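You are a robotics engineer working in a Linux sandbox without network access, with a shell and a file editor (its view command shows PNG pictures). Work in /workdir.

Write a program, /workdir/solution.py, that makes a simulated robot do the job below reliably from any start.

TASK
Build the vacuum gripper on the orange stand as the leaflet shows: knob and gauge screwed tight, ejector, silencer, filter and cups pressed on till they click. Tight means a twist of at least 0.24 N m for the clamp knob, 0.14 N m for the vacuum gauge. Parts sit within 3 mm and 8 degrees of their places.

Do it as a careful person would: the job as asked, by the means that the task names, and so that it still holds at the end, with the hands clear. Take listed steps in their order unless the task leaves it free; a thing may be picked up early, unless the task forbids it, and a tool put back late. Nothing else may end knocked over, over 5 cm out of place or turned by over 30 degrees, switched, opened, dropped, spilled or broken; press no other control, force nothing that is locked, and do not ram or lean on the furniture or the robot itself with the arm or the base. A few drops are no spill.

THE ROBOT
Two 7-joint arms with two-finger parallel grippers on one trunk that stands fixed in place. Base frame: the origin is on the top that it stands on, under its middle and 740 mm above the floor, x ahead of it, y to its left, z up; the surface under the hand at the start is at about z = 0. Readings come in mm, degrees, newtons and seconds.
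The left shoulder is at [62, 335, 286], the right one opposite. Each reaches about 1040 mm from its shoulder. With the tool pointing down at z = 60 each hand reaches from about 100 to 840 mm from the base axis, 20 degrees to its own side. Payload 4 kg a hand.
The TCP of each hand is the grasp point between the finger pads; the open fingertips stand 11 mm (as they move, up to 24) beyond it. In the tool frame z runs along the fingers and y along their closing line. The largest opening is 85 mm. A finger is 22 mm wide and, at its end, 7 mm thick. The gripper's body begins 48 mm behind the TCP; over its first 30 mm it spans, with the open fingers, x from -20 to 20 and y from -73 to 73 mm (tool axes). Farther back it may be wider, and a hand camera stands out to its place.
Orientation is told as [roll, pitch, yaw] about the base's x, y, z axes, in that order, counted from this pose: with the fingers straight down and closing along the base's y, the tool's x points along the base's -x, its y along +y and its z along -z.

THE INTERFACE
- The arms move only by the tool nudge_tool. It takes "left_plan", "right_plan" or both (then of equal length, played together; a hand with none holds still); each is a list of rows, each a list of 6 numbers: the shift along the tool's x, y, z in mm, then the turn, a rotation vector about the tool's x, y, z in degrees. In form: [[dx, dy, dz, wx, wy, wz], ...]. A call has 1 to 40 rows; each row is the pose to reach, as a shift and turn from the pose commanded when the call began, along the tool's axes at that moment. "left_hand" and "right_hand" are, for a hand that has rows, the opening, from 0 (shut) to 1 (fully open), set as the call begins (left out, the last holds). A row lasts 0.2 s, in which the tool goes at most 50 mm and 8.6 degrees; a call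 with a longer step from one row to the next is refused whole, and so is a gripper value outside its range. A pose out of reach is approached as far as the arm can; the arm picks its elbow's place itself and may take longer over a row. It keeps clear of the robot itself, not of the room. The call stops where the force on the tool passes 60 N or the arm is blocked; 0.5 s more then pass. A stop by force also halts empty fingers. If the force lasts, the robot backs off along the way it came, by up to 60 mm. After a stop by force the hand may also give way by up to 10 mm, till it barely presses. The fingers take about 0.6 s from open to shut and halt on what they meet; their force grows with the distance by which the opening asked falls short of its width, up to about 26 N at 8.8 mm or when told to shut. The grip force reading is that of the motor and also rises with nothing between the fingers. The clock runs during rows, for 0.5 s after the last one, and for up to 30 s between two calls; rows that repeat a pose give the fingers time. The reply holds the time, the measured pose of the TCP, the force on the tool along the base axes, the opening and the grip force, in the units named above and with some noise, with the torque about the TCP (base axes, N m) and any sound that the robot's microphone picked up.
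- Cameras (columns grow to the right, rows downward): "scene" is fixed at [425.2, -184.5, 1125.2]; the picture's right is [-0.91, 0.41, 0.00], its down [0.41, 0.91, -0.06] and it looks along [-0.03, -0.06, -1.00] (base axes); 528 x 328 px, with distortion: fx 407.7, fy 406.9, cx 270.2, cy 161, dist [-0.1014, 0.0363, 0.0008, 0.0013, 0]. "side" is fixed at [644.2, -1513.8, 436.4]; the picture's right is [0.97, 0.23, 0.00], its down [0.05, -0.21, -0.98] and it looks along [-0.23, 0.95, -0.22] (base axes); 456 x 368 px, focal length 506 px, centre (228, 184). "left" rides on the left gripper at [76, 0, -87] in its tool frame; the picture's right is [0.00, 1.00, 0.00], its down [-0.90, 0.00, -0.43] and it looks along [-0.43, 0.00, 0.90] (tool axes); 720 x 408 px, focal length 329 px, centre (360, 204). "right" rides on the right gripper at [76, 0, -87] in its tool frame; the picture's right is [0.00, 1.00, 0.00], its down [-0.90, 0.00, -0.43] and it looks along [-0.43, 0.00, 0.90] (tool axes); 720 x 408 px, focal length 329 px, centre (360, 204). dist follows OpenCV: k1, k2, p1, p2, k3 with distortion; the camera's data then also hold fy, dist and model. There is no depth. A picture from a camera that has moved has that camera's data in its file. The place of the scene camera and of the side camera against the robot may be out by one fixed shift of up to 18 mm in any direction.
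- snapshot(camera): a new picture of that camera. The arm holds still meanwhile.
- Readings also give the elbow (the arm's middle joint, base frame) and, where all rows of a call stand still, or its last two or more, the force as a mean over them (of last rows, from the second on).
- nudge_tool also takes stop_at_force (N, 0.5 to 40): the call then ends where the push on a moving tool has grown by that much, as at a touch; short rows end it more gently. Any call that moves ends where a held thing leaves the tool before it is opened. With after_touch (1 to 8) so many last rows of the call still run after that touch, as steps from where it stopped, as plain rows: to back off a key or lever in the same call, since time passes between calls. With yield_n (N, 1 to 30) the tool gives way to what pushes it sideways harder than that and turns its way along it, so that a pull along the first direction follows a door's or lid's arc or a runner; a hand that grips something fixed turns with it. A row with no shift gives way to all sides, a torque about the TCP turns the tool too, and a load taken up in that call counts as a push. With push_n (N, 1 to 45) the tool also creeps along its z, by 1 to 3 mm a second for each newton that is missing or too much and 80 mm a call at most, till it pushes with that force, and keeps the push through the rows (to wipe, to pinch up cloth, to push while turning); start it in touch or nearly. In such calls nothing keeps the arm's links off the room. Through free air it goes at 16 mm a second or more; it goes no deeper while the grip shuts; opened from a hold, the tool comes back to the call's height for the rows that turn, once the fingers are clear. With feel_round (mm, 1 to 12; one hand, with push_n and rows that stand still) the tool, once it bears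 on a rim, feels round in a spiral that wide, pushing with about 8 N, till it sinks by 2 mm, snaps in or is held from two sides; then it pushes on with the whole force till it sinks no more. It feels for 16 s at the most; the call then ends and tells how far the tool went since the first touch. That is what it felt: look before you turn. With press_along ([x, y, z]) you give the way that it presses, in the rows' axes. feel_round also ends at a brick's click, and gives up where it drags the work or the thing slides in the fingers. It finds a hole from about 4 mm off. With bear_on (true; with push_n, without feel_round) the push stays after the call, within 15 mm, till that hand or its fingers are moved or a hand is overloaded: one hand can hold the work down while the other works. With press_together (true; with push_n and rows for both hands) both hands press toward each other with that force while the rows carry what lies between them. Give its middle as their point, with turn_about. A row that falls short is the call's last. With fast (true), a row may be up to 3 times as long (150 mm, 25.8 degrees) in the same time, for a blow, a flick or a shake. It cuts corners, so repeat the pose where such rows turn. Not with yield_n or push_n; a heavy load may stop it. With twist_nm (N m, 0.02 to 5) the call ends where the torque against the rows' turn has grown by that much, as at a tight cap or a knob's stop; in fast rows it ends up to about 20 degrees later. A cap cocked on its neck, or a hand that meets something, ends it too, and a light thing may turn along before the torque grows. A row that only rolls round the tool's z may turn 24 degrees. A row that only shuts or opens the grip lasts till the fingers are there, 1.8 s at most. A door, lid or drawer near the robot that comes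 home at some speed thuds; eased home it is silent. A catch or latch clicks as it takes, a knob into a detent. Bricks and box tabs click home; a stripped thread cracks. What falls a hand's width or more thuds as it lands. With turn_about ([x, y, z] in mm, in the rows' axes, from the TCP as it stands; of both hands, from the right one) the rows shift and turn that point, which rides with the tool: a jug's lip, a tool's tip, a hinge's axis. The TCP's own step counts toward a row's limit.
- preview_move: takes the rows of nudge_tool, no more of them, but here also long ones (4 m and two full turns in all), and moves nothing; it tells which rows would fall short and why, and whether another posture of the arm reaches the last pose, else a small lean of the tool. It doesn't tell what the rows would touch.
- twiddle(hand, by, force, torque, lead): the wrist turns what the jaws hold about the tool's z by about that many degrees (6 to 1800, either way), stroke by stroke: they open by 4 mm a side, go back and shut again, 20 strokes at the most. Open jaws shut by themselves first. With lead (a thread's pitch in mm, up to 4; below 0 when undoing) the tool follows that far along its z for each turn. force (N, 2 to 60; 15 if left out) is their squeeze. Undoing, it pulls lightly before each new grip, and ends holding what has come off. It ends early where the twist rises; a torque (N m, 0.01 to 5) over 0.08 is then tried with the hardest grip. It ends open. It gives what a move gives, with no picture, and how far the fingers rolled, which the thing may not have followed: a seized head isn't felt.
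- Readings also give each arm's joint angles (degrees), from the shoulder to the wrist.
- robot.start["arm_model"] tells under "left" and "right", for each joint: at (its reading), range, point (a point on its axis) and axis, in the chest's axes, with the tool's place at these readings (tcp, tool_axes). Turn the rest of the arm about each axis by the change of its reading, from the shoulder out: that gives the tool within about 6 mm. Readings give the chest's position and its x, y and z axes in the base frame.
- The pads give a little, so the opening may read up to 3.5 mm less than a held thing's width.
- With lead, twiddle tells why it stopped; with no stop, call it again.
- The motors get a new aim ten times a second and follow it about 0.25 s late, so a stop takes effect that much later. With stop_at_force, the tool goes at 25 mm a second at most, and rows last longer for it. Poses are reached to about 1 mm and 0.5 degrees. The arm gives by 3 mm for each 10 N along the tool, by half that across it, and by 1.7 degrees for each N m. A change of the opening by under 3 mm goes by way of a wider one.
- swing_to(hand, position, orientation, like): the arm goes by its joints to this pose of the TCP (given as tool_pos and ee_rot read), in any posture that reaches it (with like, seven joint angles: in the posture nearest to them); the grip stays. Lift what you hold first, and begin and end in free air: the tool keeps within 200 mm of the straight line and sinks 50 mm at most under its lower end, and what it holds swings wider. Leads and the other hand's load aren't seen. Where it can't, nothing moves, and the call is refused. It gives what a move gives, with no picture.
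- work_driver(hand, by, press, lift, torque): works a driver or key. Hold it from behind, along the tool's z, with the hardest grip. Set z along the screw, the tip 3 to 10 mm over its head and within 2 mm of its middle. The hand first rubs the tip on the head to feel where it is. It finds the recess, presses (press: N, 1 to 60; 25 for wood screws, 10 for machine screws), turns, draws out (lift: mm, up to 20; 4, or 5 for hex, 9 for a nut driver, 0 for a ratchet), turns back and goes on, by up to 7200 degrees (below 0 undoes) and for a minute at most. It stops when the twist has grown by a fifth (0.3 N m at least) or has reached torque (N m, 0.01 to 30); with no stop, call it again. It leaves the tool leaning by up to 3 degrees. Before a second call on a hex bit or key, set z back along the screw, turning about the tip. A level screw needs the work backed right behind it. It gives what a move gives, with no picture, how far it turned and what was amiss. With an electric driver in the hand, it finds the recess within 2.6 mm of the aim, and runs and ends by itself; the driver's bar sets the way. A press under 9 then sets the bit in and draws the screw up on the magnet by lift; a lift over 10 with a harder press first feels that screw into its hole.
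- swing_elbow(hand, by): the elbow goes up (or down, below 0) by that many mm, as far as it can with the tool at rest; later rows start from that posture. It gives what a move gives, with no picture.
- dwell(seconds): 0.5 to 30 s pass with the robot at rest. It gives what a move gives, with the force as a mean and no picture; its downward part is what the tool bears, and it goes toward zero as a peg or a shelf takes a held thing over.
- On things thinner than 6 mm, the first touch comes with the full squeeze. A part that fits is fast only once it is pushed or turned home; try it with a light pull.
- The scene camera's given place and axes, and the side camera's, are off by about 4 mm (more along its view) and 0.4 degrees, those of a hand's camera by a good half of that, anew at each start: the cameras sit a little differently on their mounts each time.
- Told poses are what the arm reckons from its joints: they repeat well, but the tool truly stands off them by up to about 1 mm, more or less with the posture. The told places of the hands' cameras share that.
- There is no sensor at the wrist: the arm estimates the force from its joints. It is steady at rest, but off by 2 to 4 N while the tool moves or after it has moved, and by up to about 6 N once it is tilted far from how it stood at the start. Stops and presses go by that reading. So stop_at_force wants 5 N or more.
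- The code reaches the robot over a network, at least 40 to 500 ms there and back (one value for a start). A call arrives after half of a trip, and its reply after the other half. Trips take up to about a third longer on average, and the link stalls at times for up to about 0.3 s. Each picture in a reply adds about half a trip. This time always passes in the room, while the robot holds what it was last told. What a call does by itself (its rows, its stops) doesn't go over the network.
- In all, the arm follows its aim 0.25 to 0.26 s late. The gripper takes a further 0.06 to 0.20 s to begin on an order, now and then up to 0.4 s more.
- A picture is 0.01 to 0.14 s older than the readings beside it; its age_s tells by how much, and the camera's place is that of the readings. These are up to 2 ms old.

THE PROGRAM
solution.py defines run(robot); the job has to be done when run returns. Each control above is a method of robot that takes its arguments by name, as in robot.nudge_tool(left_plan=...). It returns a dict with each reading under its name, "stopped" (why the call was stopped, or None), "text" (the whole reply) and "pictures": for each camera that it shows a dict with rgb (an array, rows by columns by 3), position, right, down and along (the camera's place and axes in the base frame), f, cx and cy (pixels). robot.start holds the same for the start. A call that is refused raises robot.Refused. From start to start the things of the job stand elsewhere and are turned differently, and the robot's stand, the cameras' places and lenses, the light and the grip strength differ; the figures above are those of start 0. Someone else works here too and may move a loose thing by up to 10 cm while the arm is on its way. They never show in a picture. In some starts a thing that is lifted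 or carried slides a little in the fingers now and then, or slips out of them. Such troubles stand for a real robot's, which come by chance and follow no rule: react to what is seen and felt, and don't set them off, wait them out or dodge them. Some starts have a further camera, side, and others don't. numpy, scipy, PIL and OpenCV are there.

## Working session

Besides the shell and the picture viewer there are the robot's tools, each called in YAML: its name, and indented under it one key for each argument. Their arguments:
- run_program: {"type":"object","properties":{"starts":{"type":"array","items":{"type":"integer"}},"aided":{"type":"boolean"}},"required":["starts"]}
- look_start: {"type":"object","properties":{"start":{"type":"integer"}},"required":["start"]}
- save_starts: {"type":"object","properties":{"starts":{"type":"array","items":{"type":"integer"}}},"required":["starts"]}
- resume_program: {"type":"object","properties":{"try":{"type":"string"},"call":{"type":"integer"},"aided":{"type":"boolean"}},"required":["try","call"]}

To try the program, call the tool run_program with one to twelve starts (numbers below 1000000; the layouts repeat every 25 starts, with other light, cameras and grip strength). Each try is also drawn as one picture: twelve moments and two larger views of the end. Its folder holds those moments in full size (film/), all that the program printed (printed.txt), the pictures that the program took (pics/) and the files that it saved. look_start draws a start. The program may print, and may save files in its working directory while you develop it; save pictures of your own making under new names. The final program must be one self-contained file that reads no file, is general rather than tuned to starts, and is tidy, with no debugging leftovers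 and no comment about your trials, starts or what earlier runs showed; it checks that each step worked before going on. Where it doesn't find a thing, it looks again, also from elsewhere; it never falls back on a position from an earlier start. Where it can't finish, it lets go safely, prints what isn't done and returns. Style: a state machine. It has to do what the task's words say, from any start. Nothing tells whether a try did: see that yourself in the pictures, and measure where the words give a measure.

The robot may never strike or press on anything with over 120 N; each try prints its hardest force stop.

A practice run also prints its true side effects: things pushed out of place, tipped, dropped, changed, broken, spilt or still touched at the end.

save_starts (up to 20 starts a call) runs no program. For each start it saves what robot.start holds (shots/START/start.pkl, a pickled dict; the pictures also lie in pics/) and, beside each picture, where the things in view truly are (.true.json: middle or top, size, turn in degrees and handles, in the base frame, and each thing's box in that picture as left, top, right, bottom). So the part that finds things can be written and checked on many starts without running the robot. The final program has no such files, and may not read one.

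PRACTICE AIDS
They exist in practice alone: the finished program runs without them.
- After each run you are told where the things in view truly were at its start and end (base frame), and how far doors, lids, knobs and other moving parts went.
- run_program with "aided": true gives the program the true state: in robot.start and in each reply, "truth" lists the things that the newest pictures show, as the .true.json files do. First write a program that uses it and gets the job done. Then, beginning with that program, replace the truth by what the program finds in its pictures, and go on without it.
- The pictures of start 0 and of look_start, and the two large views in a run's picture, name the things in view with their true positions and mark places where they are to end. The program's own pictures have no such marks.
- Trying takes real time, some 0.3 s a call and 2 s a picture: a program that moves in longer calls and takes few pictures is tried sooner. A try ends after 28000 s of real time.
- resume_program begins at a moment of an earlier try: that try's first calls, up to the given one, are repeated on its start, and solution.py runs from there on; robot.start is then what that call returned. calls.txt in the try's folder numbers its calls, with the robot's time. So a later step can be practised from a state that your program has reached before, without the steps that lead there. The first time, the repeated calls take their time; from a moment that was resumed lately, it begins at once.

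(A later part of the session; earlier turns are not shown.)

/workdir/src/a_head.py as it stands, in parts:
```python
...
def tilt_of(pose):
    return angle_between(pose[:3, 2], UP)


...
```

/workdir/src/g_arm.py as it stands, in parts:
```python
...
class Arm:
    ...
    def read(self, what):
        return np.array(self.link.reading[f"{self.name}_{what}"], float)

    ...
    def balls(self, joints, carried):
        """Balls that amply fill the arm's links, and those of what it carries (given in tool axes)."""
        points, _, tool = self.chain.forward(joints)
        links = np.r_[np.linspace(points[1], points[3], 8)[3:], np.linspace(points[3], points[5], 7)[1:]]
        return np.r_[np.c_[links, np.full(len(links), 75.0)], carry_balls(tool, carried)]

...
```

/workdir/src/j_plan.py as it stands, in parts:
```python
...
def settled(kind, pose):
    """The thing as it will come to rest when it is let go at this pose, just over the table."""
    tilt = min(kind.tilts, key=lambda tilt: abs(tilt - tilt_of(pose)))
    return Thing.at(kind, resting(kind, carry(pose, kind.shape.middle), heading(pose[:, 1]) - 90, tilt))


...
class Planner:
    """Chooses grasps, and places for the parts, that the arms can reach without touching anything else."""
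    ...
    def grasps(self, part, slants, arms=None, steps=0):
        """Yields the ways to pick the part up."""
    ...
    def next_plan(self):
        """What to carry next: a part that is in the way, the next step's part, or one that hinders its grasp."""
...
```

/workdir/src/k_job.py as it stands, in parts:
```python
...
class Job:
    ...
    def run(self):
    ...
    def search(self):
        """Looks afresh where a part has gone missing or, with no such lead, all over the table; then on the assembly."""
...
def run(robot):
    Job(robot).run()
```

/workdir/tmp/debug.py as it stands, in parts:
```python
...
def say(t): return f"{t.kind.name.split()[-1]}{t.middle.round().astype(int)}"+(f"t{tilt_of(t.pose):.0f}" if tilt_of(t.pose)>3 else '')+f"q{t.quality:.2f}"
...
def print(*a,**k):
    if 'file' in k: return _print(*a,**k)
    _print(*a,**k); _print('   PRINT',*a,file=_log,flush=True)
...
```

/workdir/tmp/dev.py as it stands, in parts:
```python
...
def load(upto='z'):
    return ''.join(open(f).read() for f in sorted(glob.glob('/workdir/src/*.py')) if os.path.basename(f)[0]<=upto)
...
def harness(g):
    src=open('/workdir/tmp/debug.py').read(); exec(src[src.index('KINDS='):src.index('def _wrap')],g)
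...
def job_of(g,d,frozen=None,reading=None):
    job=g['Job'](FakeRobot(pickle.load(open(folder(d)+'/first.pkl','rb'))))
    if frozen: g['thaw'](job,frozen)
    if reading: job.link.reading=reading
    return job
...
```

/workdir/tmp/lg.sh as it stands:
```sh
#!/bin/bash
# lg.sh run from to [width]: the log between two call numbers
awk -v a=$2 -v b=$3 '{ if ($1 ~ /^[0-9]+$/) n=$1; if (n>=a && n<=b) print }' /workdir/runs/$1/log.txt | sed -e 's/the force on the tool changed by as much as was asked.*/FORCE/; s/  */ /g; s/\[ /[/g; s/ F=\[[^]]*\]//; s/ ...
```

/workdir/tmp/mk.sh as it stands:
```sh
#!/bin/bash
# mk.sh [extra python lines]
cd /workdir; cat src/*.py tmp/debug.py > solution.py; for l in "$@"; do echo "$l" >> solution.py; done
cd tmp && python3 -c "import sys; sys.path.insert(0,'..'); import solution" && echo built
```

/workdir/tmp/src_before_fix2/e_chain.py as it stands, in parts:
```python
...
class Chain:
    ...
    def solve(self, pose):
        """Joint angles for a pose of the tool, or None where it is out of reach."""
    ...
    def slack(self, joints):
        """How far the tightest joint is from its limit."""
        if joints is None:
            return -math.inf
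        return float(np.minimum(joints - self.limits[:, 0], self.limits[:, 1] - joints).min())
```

```bash
cd /workdir; cat > tmp/t_prof.py <<'E'
from dev import *
import cProfile,pstats
exec(load('k')); g=globals(); harness(g); np.set_printoptions(suppress=True,precision=0)
d='/workdir/runs/015_start207'; f=sorted(glob.glob(d+'/s*_choose.pkl'))[0]; job=job_of(g,d,pickle.load(open(f,'rb'))['job']); w=job.world; P=job.planner
fp=Planner.free_place
def free_place(s,p,a=()):
    t=time.process_time(); r=fp(s,p,a); print(say(p.part),p.arm.name,round(180-tilt_of(p.hold)),None if r is None else r[:3,3],round(time.process_time()-t,1)); return r
Planner.free_place=free_place
def go():
  for _ in range(5):
    p=P.next_plan(); w.loose.remove(p.part)
    if p.step: w.done+=1
    else:
        t=settled(p.part.kind,p.goal); w.loose.append(t)
        print('   onward',[(round(q.gap),round(q.arm.chain.slack(q.arm.chain.solve(q.grasp)))) for q in P.grasps(t,[0],None,16)][::3])
cProfile.run('go()','/tmp/prof'); pstats.Stats('/tmp/prof').sort_stats('cumtime').print_stats(14)
print(job.arms[0].chain.limits.T)
E
OMP_NUM_THREADS=1 python3 tmp/t_prof.py 2>&1 | cut -c1-170 | grep -v '^$'
```

```text
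silencer[ 389 -293   12]q0.79 left 0 [ 470. -260.    0.] 0.8
   onward [(6, 21), (1, 21), (5, 21), (2, 5), (7, 33), (2, 33), (7, 33), (7, 33)]
cup[ 453 -144   14]q0.80 right 0 [550. 140.   0.] 6.0
   onward [(7, 56), (7, 19), (7, 46), (7, 56), (7, 56), (7, 56), (7, 56), (8, 43), (8, 43), (8, 9), (4, 43), (8, 43), (8, 43)]
sleeve[346 -89  18]q0.71 right 0 [490. 200.   0.] 23.3
   onward [(7, 40), (7, 23), (7, 27), (7, 40), (7, 40), (7, 40), (7, 40), (7, 40), (8, 41), (8, 41), (8, 31), (8, 34), (8, 41), (8, 41), (8, 41)]
sleeve[282 -94  18]q0.68 right 0 [170.   0.   0.] 21.9
   onward [(8, 14), (3, 20), (1, 20), (8, 20), (8, 20), (8, 20), (8, 20), (8, 20), (8, 20), (3, 20), (1, 20), (8, 6), (8, 20), (8, 20), (8, 20), (8, 20)]
Wed Dec 23 20:28:56 2026    /tmp/prof
         50212259 function calls (50202193 primitive calls) in 58.747 seconds
   Ordered by: cumulative time
   List reduced from 297 to 14 due to restriction <14>
   ncalls  tottime  percall  cumtime  percall filename:lineno(function)
        1    0.000    0.000   58.758   58.758 {built-in method builtins.exec}
        1    0.000    0.000   58.758   58.758 <string>:1(<module>)
        1    0.001    0.001   58.758   58.758 /workdir/tmp/t_prof.py:9(go)
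        5    0.000    0.000   57.934   11.587 <string>:1519(next_plan)
     10/6    0.000    0.000   57.931    9.655 {built-in method builtins.next}
        4    0.000    0.000   52.648   13.162 <string>:1495(move)
        4    0.000    0.000   52.052   13.013 /workdir/tmp/t_prof.py:6(free_place)
        4    0.037    0.009   52.050   13.013 <string>:1463(free_place)
     5800    0.014    0.000   47.988    0.008 <string>:1452(mount)
    20508    0.497    0.000   43.412    0.002 <string>:1395(leeway)
     7235    0.165    0.000   36.314    0.005 <string>:1418(grasps)
    59071    6.878    0.000   30.233    0.001 <string>:266(clearance)
      293    0.064    0.000   18.787    0.064 <string>:1440(mounting)
   144436    0.161    0.000   13.252    0.000 <string>:255(distance)
[[-175. -126. -175.    2. -175. -117. -175.]
 [ 175.  126.  175.  145.  175.  117.  175.]]
```

```bash
cd /workdir; sed -i 's/np.linspace(points\[1\], points\[3\], 8)\[3:\]/np.linspace(points[1], points[3], 8)[4:]/' src/g_arm.py; timeout 560 env OMP_NUM_THREADS=1 python3 tmp/t_plan.py 015 016 2>&1 | tail -20 | cut -c1-330
```

```text
200 cpu 13/2 (Lslee!3!0) (Lslee0) (Lfilt0) (Lcup0) Rplat Lfram Lwash Rknob Rgaug Rejec Lsile Lfilt Lslee Lslee Lslee (Lslee15) Lslee Lcup Rcup Rcup Rcup
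205 cpu 15/2 (Rsile0) (Lslee0) (Rcup40) Lplat Rfram Lwash Lknob!4! Rgaug Rejec Rsile (Lfilt30) Lfilt Lslee Lslee Lslee Lslee Lcup Lcup Lcup (Rcup15) Lcup
207 cpu 18/6 (Rsile0) (Rcup0) (Rslee0) (Rslee0) Lplat Rfram Lwash Rknob Rgaug Lejec Lsile Rfilt Rslee Rslee Lslee (Lslee40) Lslee Rcup Rcup Rcup Rcup
209 cpu 14/2 (Lsile0) (Lcup0) (Lejec130) (Rslee0) Rplat Rfram Lwash Lknob (Rgaug15) Lgaug (Rejec50) Rejec Lsile (Rfilt50) Rfilt Rslee Lslee Lslee Lslee Lcup Rcup Rcup Lcup
301 cpu 22/6 (Lknob15) (Lwash50) (Lslee0) (Lcup0) (Lcup0) (Rplat0) Lplat Lfram Lwash Lknob Rgaug Rejec Rsile Rfilt Rslee Lslee Lslee Lslee Rcup Lcup Rcup Rcup
302 cpu 21/3 (Lwash15) (Lcup0) (Lcup0) (Rgaug140) Lplat Rfram Rwash Rknob (Rgaug50) Rgaug Rejec Rsile Rfilt Rslee Lslee Lslee Lslee Rcup Lcup Lcup (Rcup40) Lcup
313 cpu 34/8 (Rsile0) (Rslee0) Rplat Lfram Rwash (Rknob15) Rknob Rgaug (Rejec40) Rejec Lsile (Rfilt!1!130) (Lfilt50) Rfilt Lslee Lslee Lslee Lslee Lcup Rcup Rcup (Rcup30) Rcup
324 cpu 22/4 (Lwash30) (Lcup0) (Lslee0) (Lgaug0) (Lsile90) (Rslee!3!/30) Rplat Rfram Lwash (Rknob40) Rknob Rgaug Lejec (Rsile50) Rsile Lfilt Lslee Lslee (Rslee30) Rslee (Rslee40) Rslee Rcup Lcup Rcup Rcup
```

```bash
cd /workdir; tmp/mk.sh
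```

```text
built
```

run_program:
  starts: [301,302,313,324]
  aided: true

```text
start 301: the program ran to its end; ended at 1257 s after 483 calls; force stops 0; side effects: none; picture: runs/020_start301/film.png
truly, at the start (base frame, mm): adapter plate middle [379.0, -348.0, 6.0], turned -4.0 degrees; gripper frame middle [254.0, 47.0, 29.0], turned -90.0 degrees; washer middle [158.0, -302.0, 15.0], turned -57.0 degrees; stem sleeve middle [144.0, -156.0, 18.0], turned -152.0 degrees; stem sleeve middle [461.0, 94.0, 18.0], turned 106.0 degrees; stem sleeve middle [228.0, -237.0, 18.0], turned 113.0 degrees; stem sleeve middle [290.0, -160.0, 18.0], turned 149.0 degrees; clamp knob middle [209.0, -391.0, 8.0], turned 79.0 degrees; vacuum gauge middle [292.0, -516.0, 23.0], turned 36.0 degrees; ejector middle [389.0, -235.0, 17.0], turned 22.0 degrees; silencer middle [422.0, -526.0, 12.0], turned 93.0 degrees; air filter middle [512.0, -451.0, 16.0], turned 11.0 degrees; suction cup middle [340.0, -150.0, 14.0], turned 128.0 degrees; suction cup middle [231.0, -623.0, 14.0], turned -58.0 degrees; suction cup middle [339.0, -672.0, 14.0], turned 17.0 degrees; suction cup middle [278.0, -319.0, 14.0], turned 31.0 degrees
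truly, at the end (base frame, mm): adapter plate middle [302.0, -250.0, 46.0], turned -90.0 degrees; gripper frame middle [302.0, -250.0, 81.0], turned -90.0 degrees; washer middle [302.0, -251.0, 66.0], turned -116.0 degrees; stem sleeve middle [350.0, -162.0, 82.0], turned 13.0 degrees; stem sleeve middle [255.0, -338.0, 82.0], turned 106.0 degrees; stem sleeve middle [254.0, -161.0, 82.0], turned -127.0 degrees; stem sleeve middle [350.0, -337.0, 82.0], turned -1.0 degrees; clamp knob middle [302.0, -250.0, 76.0], turned 151.0 degrees; vacuum gauge middle [302.0, -308.0, 78.0], turned -156.0 degrees; ejector middle [302.0, -204.0, 81.0], turned 22.0 degrees; silencer middle [302.0, -204.0, 102.0], turned 95.0 degrees; air filter middle [302.0, -162.0, 80.0], turned 12.0 degrees; suction cup middle [351.0, -338.0, 114.0], turned -37.0 degrees; suction cup middle [254.0, -162.0, 114.0], turned -58.0 degrees; suction cup middle [350.0, -162.0, 114.0], turned 18.0 degrees; suction cup middle [255.0, -338.0, 114.0], turned 91.0 degrees
The adapter plate is on.
The gripper frame is on.
The washer is on.
The clamp knob is on.
The vacuum gauge is on.
The ejector is on.
The silencer is on.
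The air filter is on.
The stem sleeve is on.
The stem sleeve is on.
The stem sleeve is on.
The stem sleeve is on.
The suction cup is on.
The suction cup is on.
The suction cup is on.
The suction cup is on.
The vacuum gripper is built.

start 302: the program ran to its end; ended at 1432 s after 576 calls; force stops 0; side effects: none; picture: runs/020_start302/film.png
truly, at the start (base frame, mm): adapter plate middle [204.0, -265.0, 6.0], turned 87.0 degrees; gripper frame middle [166.0, -2.0, 29.0], turned -174.0 degrees; washer middle [237.0, -378.0, 15.0], turned -91.0 degrees; stem sleeve middle [270.0, -109.0, 18.0], turned 163.0 degrees; stem sleeve middle [135.0, -142.0, 18.0], turned 27.0 degrees; stem sleeve middle [396.0, -137.0, 18.0], turned -48.0 degrees; stem sleeve middle [431.0, 163.0, 18.0], turned 177.0 degrees; clamp knob middle [249.0, -548.0, 8.0], turned 95.0 degrees; vacuum gauge middle [330.0, -327.0, 14.0], turned -72.0 degrees; ejector middle [333.0, -697.0, 17.0], turned -28.0 degrees; silencer middle [351.0, -592.0, 21.0], turned 162.0 degrees; air filter middle [519.0, -497.0, 16.0], turned -121.0 degrees; suction cup middle [398.0, -306.0, 14.0], turned -145.0 degrees; suction cup middle [330.0, -142.0, 14.0], turned 10.0 degrees; suction cup middle [133.0, -427.0, 14.0], turned 45.0 degrees; suction cup middle [405.0, -491.0, 14.0], turned 49.0 degrees
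truly, at the end (base frame, mm): adapter plate middle [302.0, -250.0, 46.0], turned -90.0 degrees; gripper frame middle [302.0, -249.0, 81.0], turned -90.0 degrees; washer middle [302.0, -249.0, 66.0], turned -61.0 degrees; stem sleeve middle [253.0, -162.0, 82.0], turned -51.0 degrees; stem sleeve middle [254.0, -338.0, 82.0], turned 27.0 degrees; stem sleeve middle [349.0, -162.0, 82.0], turned 147.0 degrees; stem sleeve middle [350.0, -337.0, 82.0], turned -3.0 degrees; clamp knob middle [302.0, -250.0, 76.0], turned 51.0 degrees; vacuum gauge middle [302.0, -307.0, 78.0], turned -9.0 degrees; ejector middle [301.0, -203.0, 81.0], turned -28.0 degrees; silencer middle [301.0, -203.0, 102.0], turned 162.0 degrees; air filter middle [301.0, -161.0, 80.0], turned -121.0 degrees; suction cup middle [350.0, -337.0, 114.0], turned -11.0 degrees; suction cup middle [253.0, -162.0, 114.0], turned -73.0 degrees; suction cup middle [254.0, -338.0, 114.0], turned 180.0 degrees; suction cup middle [349.0, -161.0, 114.0], turned -85.0 degrees
grasp: the fingers shut to 0 mm, which is not the suction cup
carry: there is no clear way for the right arm
The adapter plate is on.
The gripper frame is on.
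The washer is on.
The clamp knob is on.
The vacuum gauge is on.
The ejector is on.
The silencer is on.
The air filter is on.
The stem sleeve is on.
carry: the stem sleeve has slipped out of the fingers
The stem sleeve is on.
The stem sleeve is on.
The stem sleeve is on.
The suction cup is on.
The suction cup is on.
The suction cup is on.
The suction cup is on.
The vacuum gripper is built.

start 313: the program ran to its end; ended at 1444 s after 581 calls; force stops 0; side effects: none; picture: runs/020_start313/film.png
truly, at the start (base frame, mm): adapter plate middle [233.0, 237.0, 6.0], turned -23.0 degrees; gripper frame middle [494.0, 387.0, 29.0], turned -118.0 degrees; washer middle [196.0, 118.0, 15.0], turned -123.0 degrees; stem sleeve middle [635.0, 215.0, 18.0], turned -87.0 degrees; stem sleeve middle [443.0, 130.0, 18.0], turned -107.0 degrees; stem sleeve middle [675.0, 335.0, 18.0], turned -164.0 degrees; stem sleeve middle [433.0, 61.0, 18.0], turned -124.0 degrees; clamp knob middle [229.0, -177.0, 8.0], turned -108.0 degrees; vacuum gauge middle [350.0, -10.0, 14.0], turned 125.0 degrees; ejector middle [97.0, -241.0, 17.0], turned -158.0 degrees; silencer middle [375.0, 166.0, 12.0], turned -44.0 degrees; air filter middle [32.0, -126.0, 10.0], turned 112.0 degrees; suction cup middle [198.0, -231.0, 14.0], turned -28.0 degrees; suction cup middle [108.0, 78.0, 14.0], turned -149.0 degrees; suction cup middle [392.0, 31.0, 14.0], turned 39.0 degrees; suction cup middle [167.0, -6.0, 23.0], turned 69.0 degrees
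truly, at the end (base frame, mm): adapter plate middle [320.0, 105.0, 46.0], turned -135.0 degrees; gripper frame middle [320.0, 104.0, 81.0], turned -135.0 degrees; washer middle [320.0, 105.0, 66.0], turned -120.0 degrees; stem sleeve middle [415.0, 133.0, 82.0], turned 37.0 degrees; stem sleeve middle [292.0, 8.0, 82.0], turned 133.0 degrees; stem sleeve middle [348.0, 200.0, 82.0], turned -164.0 degrees; stem sleeve middle [224.0, 76.0, 82.0], turned 174.0 degrees; clamp knob middle [320.0, 105.0, 76.0], turned 97.0 degrees; vacuum gauge middle [279.0, 63.0, 78.0], turned -178.0 degrees; ejector middle [352.0, 137.0, 81.0], turned -24.0 degrees; silencer middle [352.0, 137.0, 102.0], turned -15.0 degrees; air filter middle [382.0, 166.0, 80.0], turned -75.0 degrees; suction cup middle [416.0, 132.0, 114.0], turned 121.0 degrees; suction cup middle [223.0, 76.0, 114.0], turned 136.0 degrees; suction cup middle [348.0, 200.0, 114.0], turned 180.0 degrees; suction cup middle [291.0, 8.0, 114.0], turned -171.0 degrees
carry: the right arm didn't get there: stopped (right hand): the held thing left the tool; the commanded pose is now the measured one
The adapter plate is on.
The gripper frame is on.
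carry: the washer has slipped out of the fingers
The washer is on.
The clamp knob is on.
The vacuum gauge is on.
The ejector is on.
The silencer is on.
The air filter is on.
The stem sleeve is on.
The stem sleeve is on.
The stem sleeve is on.
The stem sleeve is on.
grasp: the fingers shut to 0 mm, which is not the suction cup
The suction cup is on.
The suction cup is on.
The suction cup is on.
The suction cup isn't home yet.
The suction cup is on.
The vacuum gripper is built.

start 324: the program ran to its end; ended at 1449 s after 576 calls; force stops 0; side effects: none; picture: runs/020_start324/film.png
truly, at the start (base frame, mm): adapter plate middle [347.0, -155.0, 6.0], turned 118.0 degrees; gripper frame middle [109.0, 145.0, 29.0], turned -164.0 degrees; washer middle [156.0, -247.0, 15.0], turned -105.0 degrees; stem sleeve middle [196.0, 0.0, 18.0], turned -12.0 degrees; stem sleeve middle [153.0, 314.0, 18.0], turned 166.0 degrees; stem sleeve middle [267.0, 275.0, 8.0], turned -162.0 degrees; stem sleeve middle [84.0, -15.0, 18.0], turned -176.0 degrees; clamp knob middle [93.0, -410.0, 8.0], turned 59.0 degrees; vacuum gauge middle [218.0, -214.0, 14.0], turned -91.0 degrees; ejector middle [135.0, -123.0, 17.0], turned 13.0 degrees; silencer middle [345.0, -309.0, 8.0], turned -86.0 degrees; air filter middle [67.0, -128.0, 16.0], turned 147.0 degrees; suction cup middle [141.0, -71.0, 14.0], turned 70.0 degrees; suction cup middle [212.0, -149.0, 22.0], turned 161.0 degrees; suction cup middle [273.0, -535.0, 14.0], turned 126.0 degrees; suction cup middle [371.0, -358.0, 14.0], turned -97.0 degrees
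truly, at the end (base frame, mm): adapter plate middle [251.0, -99.0, 46.0], turned -90.0 degrees; gripper frame middle [252.0, -100.0, 81.0], turned -90.0 degrees; washer middle [252.0, -101.0, 66.0], turned 29.0 degrees; stem sleeve middle [301.0, -188.0, 82.0], turned 157.0 degrees; stem sleeve middle [300.0, -12.0, 82.0], turned 16.0 degrees; stem sleeve middle [203.0, -13.0, 82.0], turned 38.0 degrees; stem sleeve middle [204.0, -188.0, 82.0], turned -83.0 degrees; clamp knob middle [252.0, -100.0, 76.0], turned 152.0 degrees; vacuum gauge middle [252.0, -158.0, 78.0], turned 82.0 degrees; ejector middle [252.0, -54.0, 81.0], turned 13.0 degrees; silencer middle [252.0, -54.0, 102.0], turned -25.0 degrees; air filter middle [252.0, -12.0, 80.0], turned 133.0 degrees; suction cup middle [204.0, -188.0, 114.0], turned -155.0 degrees; suction cup middle [300.0, -188.0, 114.0], turned 161.0 degrees; suction cup middle [204.0, -12.0, 114.0], turned 126.0 degrees; suction cup middle [300.0, -12.0, 114.0], turned -89.0 degrees
The adapter plate is on.
The gripper frame is on.
The washer is on.
The clamp knob is on.
The vacuum gauge is on.
The ejector is on.
The silencer is on.
The air filter is on.
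The stem sleeve is on.
The stem sleeve is on.
The stem sleeve is on.
The stem sleeve is on.
The suction cup is on.
The suction cup is on.
The suction cup is on.
The suction cup is on.
The vacuum gripper is built.
```

```bash
cd /workdir; cat > tmp/rep.py <<'E'
import sys,glob,re
for run in sys.argv[1:]:
  for d in sorted(glob.glob(f'/workdir/runs/{run}*')):
    L=open(d+'/log.txt').read().split('\n'); n=0; st=''; ev=[]; sh=[]; tw=[]; clicks=0; moves=0
    for l in L:
        m=re.match(r'\s*(\d+) ',l)
        if m: n=int(m.group(1))
        if l.startswith('=='): st=l.split()[1]; moves+=st=='set_down'
        if 'TROUBLE' in l: ev.append(f'{n} {st}: '+l.split('TROUBLE')[1].strip()[:58])
        elif 'REFUSED' in l: ev.append(f'{n} {st}: REFUSED')
        elif 'SLID' in l: ev.append(f'{n} '+re.sub(r' +',' ',l.strip()))
        elif "isn't home" in l or 'look round' in l or 'Traceback' in l or 'finish:' in l: ev.append(f'{n} '+l.strip()[:70])
        elif 'feel_round' in l: ev.append(f'{n} feel '+l.split('touch:')[-1][-24:])
        elif '   measure' in l: sh.append(l.split('share')[1].replace(' height ','/').strip().lstrip('0'))
        elif ' twidd ' in l: tw.append(('T' if 'torque asked' in l else '-' if 'stopped' not in l else '?'))
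        if 'heard' in l:
            h=l.split('heard:')[1][:50]
            if re.search('snap|click',h) and 'pop' not in h: clicks+=1
            else: ev.append(f'{n} heard{h}')
    print(d.split('/')[-1],'clicks',clicks,'twiddle',''.join(tw),'moves',moves,'shares',' '.join(sh))
    for e in ev: print('    ',e)
E
python3 tmp/rep.py 020
```

```text
020_start301 clicks 7 twiddle --T-T moves 6 shares .97/0.2 .90/0.1 .91/0.2 .68/-0.7 .77/0.0 .81/-0.7 .74/0.1 .77/0.1 .83/-1.6 .85/-0.1 .83/-1.2 .88/0.8 .93/0.0 .96/0.4 .90/-0.6 .92/-0.6
     162 approach: REFUSED
     280 feel  is now the measured one
     436 feel  is now the measured one
     477 feel  is now the measured one
020_start302 clicks 7 twiddle --T-T moves 9 shares .93/0.1 .89/-0.0 1.00/-0.8 .75/-1.5 .71/-0.0 .93/-0.8 .71/0.1 .74/-0.3 .83/-1.5 .80/-0.8 .77/-1.3 .82/-0.3 .92/-0.5 .98/-0.4 .87/-1.3 .91/-0.4
     53 grasp: the fingers shut to 0 mm, which is not the suction cup
     126 carry: there is no clear way for the right arm
     235 SLID vacuum gauge [ 3.4 -0.1 -3.6 -0. -5.4 -0. ]
     347 heard thud
     347 carry: the stem sleeve has slipped out of the fingers
     453 SLID stem sleeve [ 2.2 0. -2. -0. -1.1 0. ]
020_start313 clicks 7 twiddle --T-T moves 8 shares .94/-0.1 .94/0.1 .91/0.5 .80/-1.1 .76/-0.3 .94/-0.5 .86/-0.3 .78/0.2 .84/-0.3 .82/-0.0 .84/-1.5 .84/-0.9 .93/0.7 .97/0.8 .87/0.1 .96/1.9 .90/1.7 .96/1.0 .97/0.0
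     84 carry: the right arm didn't get there: stopped (right hand): the 
     147 carry: the washer has slipped out of the fingers
     236 SLID vacuum gauge [ 0.5 0. 1.7 -0. -4.5 0. ]
     239 SLID vacuum gauge [ 0.4 0.1 1.8 -0. -4.6 0. ]
     240 feel  is now the measured one
     317 SLID air filter [ -0.3 0.2 2.5 0. -12.6 0. ]
     335 carry: REFUSED
     445 grasp: the fingers shut to 0 mm, which is not the suction cup
     537 SLID suction cup [ 3.8 -0. -0.7 -0. -10.8 -0. ]
     559 feel  is now the measured one
     570 PRINT The suction cup isn't home yet.
020_start324 clicks 7 twiddle --T-T moves 10 shares .83/0.1 .89/-0.0 .92/0.4 .84/-1.3 .74/-1.0 .89/-0.7 .74/0.1 .74/-0.5 .79/-0.9 .80/-3.1 .79/-2.5 .83/-1.5 .92/-0.2 .91/-1.0 .91/-0.5 .96/-1.2
     106 carry: REFUSED
     127 SLID silencer [ 2.7 0. -1.3 0. -0.9 0. ]
     145 SLID vacuum gauge [ 2.3 -0. -2.3 0. -6. 0. ]
     188 SLID gripper frame [ 0.4 0. -7.1 -0.1 0.1 -0.1]
     291 SLID ejector [ 3.8 -0. -2.4 0. -5.1 -0. ]
```

```bash
cd /workdir; tmp/lg.sh 020_start313 552 581 230; echo; tmp/lg.sh 020_start301 276 286 230;  echo; tmp/lg.sh 020_start302 118 132 200
```

```text
 552 nudge r p=[245.5 218.8 93.5] r=[0.2 -0.2 103.4] w=30.8 
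 553 swing r p=[349.2 201. 191.3] r=[0. -0.3 104.5] w=30.8 [62. 45. 2. 60. -2. 75. -136.] 
 554 nudge r p=[348.8 200.3 150.6] r=[0.1 -0.1 105.1] w=30.4 
== align (step 15, call 554)
 555 picture 105 right align
 556 nudge r p=[348.7 200.5 145.7] r=[0.2 -0.1 105.1] w=30.4 
 hold [0.8 0. 0.1 -0. -0. 0. ] seat [349. 201.2 99.9] -134.9
== insert (step 15, call 556)
 557 nudge r {'stop_at_force': 8} p=[348.9 200.6 140.8] r=[0.2 0. 105.1] w=30.4 stopped in row 5 (right hand): FORCE
 558 picture 106 right insert
 559 nudge r {'push_n': 11, 'feel_round': 4} p=[344.8 201. 131.1] r=[-0.1 0.4 104.8] w=30 the right tool went since the first touch: [-4.1, 0, -9.8] | stopped in row 3 (right hand): it sank and bears again, or is held from two sid
 560 nudge r {'stop_at_force': 8} p=[344.8 201. 131. ] r=[-0.1 0.3 104.8] w=30 
 height -0.24379302123080038 clicked False
== press (step 15, call 560)
 561 nudge r {'stop_at_force': 8} p=[344.8 201. 131. ] r=[-0.1 0.3 104.8] w=30 
 562 nudge r {'stop_at_force': 8} p=[344.8 201.1 130.9] r=[-0.1 0.2 104.8] w=30 
 563 nudge r {'right_hand': 0.51} p=[344.7 201. 130.9] r=[-0.1 0.4 104.8] w=43.5 
== verify (step 15, call 563)
 564 nudge r p=[344.4 200.4 169.5] r=[-0.1 0.3 104.8] w=43.5 
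 565 nudge r {'right_hand': 0.66} p=[344.4 200.5 169.5] r=[-0.1 0.3 104.8] w=56.4 
 566 picture 107 right verify
 measure suction cup share 0.96 height 1.9
 567 swing r p=[348.6 201.3 193. ] r=[0. -0.2 34.6] w=56.4 [61. 46. -2. 59. 1. 75. 152.] 
 568 picture 108 right verify
 measure suction cup share 0.90 height 1.7
 569 swing r p=[349.4 201.2 192.9] r=[-0.1 0. 174.8] w=56.4 [62. 45. 1. 59. -0. 75. -66.] 
 570 picture 109 right verify
 measure suction cup share 0.96 height 1
== retake (step 15, call 570)
 PRINT The suction cup isn't home yet.
 571 swing r p=[348. 200.8 183.8] r=[-0.1 -0.1 105.2] w=56.4 [62. 46. 2. 60. -1. 74. -136.] 
 572 nudge r p=[348. 200.9 183.7] r=[-0.1 -0.1 105.2] w=56.4 
 573 nudge r {'right_hand': 0.51} p=[348. 200.8 183.7] r=[-0.1 -0.1 104.7] w=43.5 
 574 nudge r {'stop_at_force': 8} p=[348. 200.3 133.6] r=[-0.1 0. 104.7] w=43.5 
 575 nudge r {'right_hand': 0} p=[348. 200.3 134.1] r=[-0.1 -0.1 104.7] w=30.4 
== insert (step 15, call 575)
 576 nudge r {'stop_at_force': 8} p=[348.1 200.2 133. ] r=[-0.1 -0.1 104.7] w=30.4 heard: snap
 height 1.0155655639297265 clicked True
== press (step 15, call 576)
 577 nudge r {'right_hand': 0.51} p=[348.1 200.2 132.9] r=[-0.1 -0.1 104.7] w=42.8 
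== verify (step 15, call 577)
 578 nudge r p=[347.9 200.6 175. ] r=[-0.1 -0.1 104.7] w=42.8 
 579 nudge r {'right_hand': 0.66} p=[347.9 200.6 175. ] r=[-0.1 -0.1 104.7] w=56 
 580 picture 110 right verify
 measure suction cup share 0.97 height 0
 PRINT The suction cup is on.
== choose (step 16, call 580)
 581 swing r p=[226.9 -130.5 479.9] r=[0. 0.1 -130.2] w=56 [47. -6. -2. 80. -0. 106. 0.] 
 PRINT The vacuum gripper is built.

 276 picture 51 right align
 277 nudge r p=[302.5 -203.7 107. ] r=[0.1 0.2 120.2] w=21.6 
 hold [0.1 0. -0.4 0. 0.3 0. ] seat [302.3 -203.7 64.1] -89.7
== insert (step 5, call 277)
 278 nudge r {'stop_at_force': 8} p=[302.3 -203.8 102. ] r=[0. 0.2 120.3] w=21.6 stopped in row 5 (right hand): FORCE
 279 picture 52 right insert
 280 nudge r {'push_n': 11, 'feel_round': 4} p=[302.3 -203.7 94.7] r=[0. 0.2 120.3] w=21.6 the right tool went since the first touch: [-0.3, -0.1, -0.8] | heard: snap | stopped in row 3 (right hand): it sank and bears again, or is
 281 nudge r {'stop_at_force': 8} p=[302.3 -203.7 94.7] r=[0. 0.2 120.3] w=21.6 stopped in row 1 (right hand): FORCE
 height -0.032929952450629685 clicked True
== press (step 5, call 281)
 282 nudge r {'right_hand': 0.39} p=[302.3 -203.7 94.6] r=[0. 0.2 120.3] w=32.8 
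== verify (step 5, call 282)
 283 nudge r p=[302.2 -204.1 150.8] r=[0. 0.2 120.3] w=32.8 
 284 nudge r {'right_hand': 0.66} p=[302.2 -204.1 150.6] r=[0. 0.2 120.3] w=56.1 
 285 picture 53 right verify
 measure ejector share 0.81 height -0.7
 PRINT The ejector is on.
== choose (step 6, call 285)
 plan right silencer[422 -526 12]q0.73 slant 0 open 30 gap 10 -> step cpu 0.1
== approach (step 6, call 285)
 286 swing r p=[421.6 -526. 130. ] r=[0. 0. 119.9] w=56.1 [-27. 27. 2. 108. -2. 45. -30.] 

 118 nudge r {'right_hand': 0.66} p=[149.2 -574. 480.3] r=[0.1 0. 110. ] w=56.6 
 119 swing r p=[332.4 -335.1 99.9] r=[0. -39.8 104.9] w=56.2 [-32. 36. -0. 120. -31. 59. -19.] 
 120 nudge r p=[332.4 -335. 89.9] r=[-0.1 -39.8 104.9] w=56.2 
 121 picture 29 right approach
== choose (step 0, call 121)
 plan right gauge[330 -328 14]t180q0.56 slant 140 open 47 gap 10 -> [446.5 -547. 16.4] cpu 2.2
== grasp (step 0, call 121)
 122 nudge r {'right_hand': 0.55} p=[331.9 -336. 77.5] r=[-0.1 -40.1 104.9] w=47.2 
 123 nudge r {'stop_at_force': 8} p=[331.7 -336.2 27.3] r=[-0.1 -40.1 104.9] w=47.2 
 124 nudge r {'right_hand': 0} p=[331.6 -336.3 27.4] r=[-0.1 -40. 104.9] w=32.8 
 125 nudge r p=[332.2 -336.2 39.6] r=[-0.1 -40. 104.9] w=32.8 
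== carry (step 0, call 125)
 126 nudge r p=[331.8 -336.3 89. ] r=[-0.1 -40. 105. ] w=32.8 
 TROUBLE there is no clear way for the right arm
 PRINT carry: there is no clear way for the right arm
== recover (step 0, call 126)
 127 nudge r p=[331.8 -336.9 99.1] r=[-0.1 -40. 104.9] w=32.8 
== carry (step 0, call 127)
 128 swing r p=[294.5 -552.9 129.9] r=[32.4 26.8 108.9] w=32.8 [-9. 31. 0. 122. 45. 57. -105.] 
 129 swing r p=[467. -546.9 119.8] r=[0.1 50.2 105.2] w=32.8 [2. 38. 0. 126. 89. 48. -158.] 
 130 nudge r p=[466. -546.6 70.3] r=[0.2 50. 104.9] w=32.8 
== set_down (step 0, call 130)
 131 picture 30 right set_down
 132 nudge r p=[466.7 -546.6 38.8] r=[0.2 49.7 105. ] w=32.8 
```

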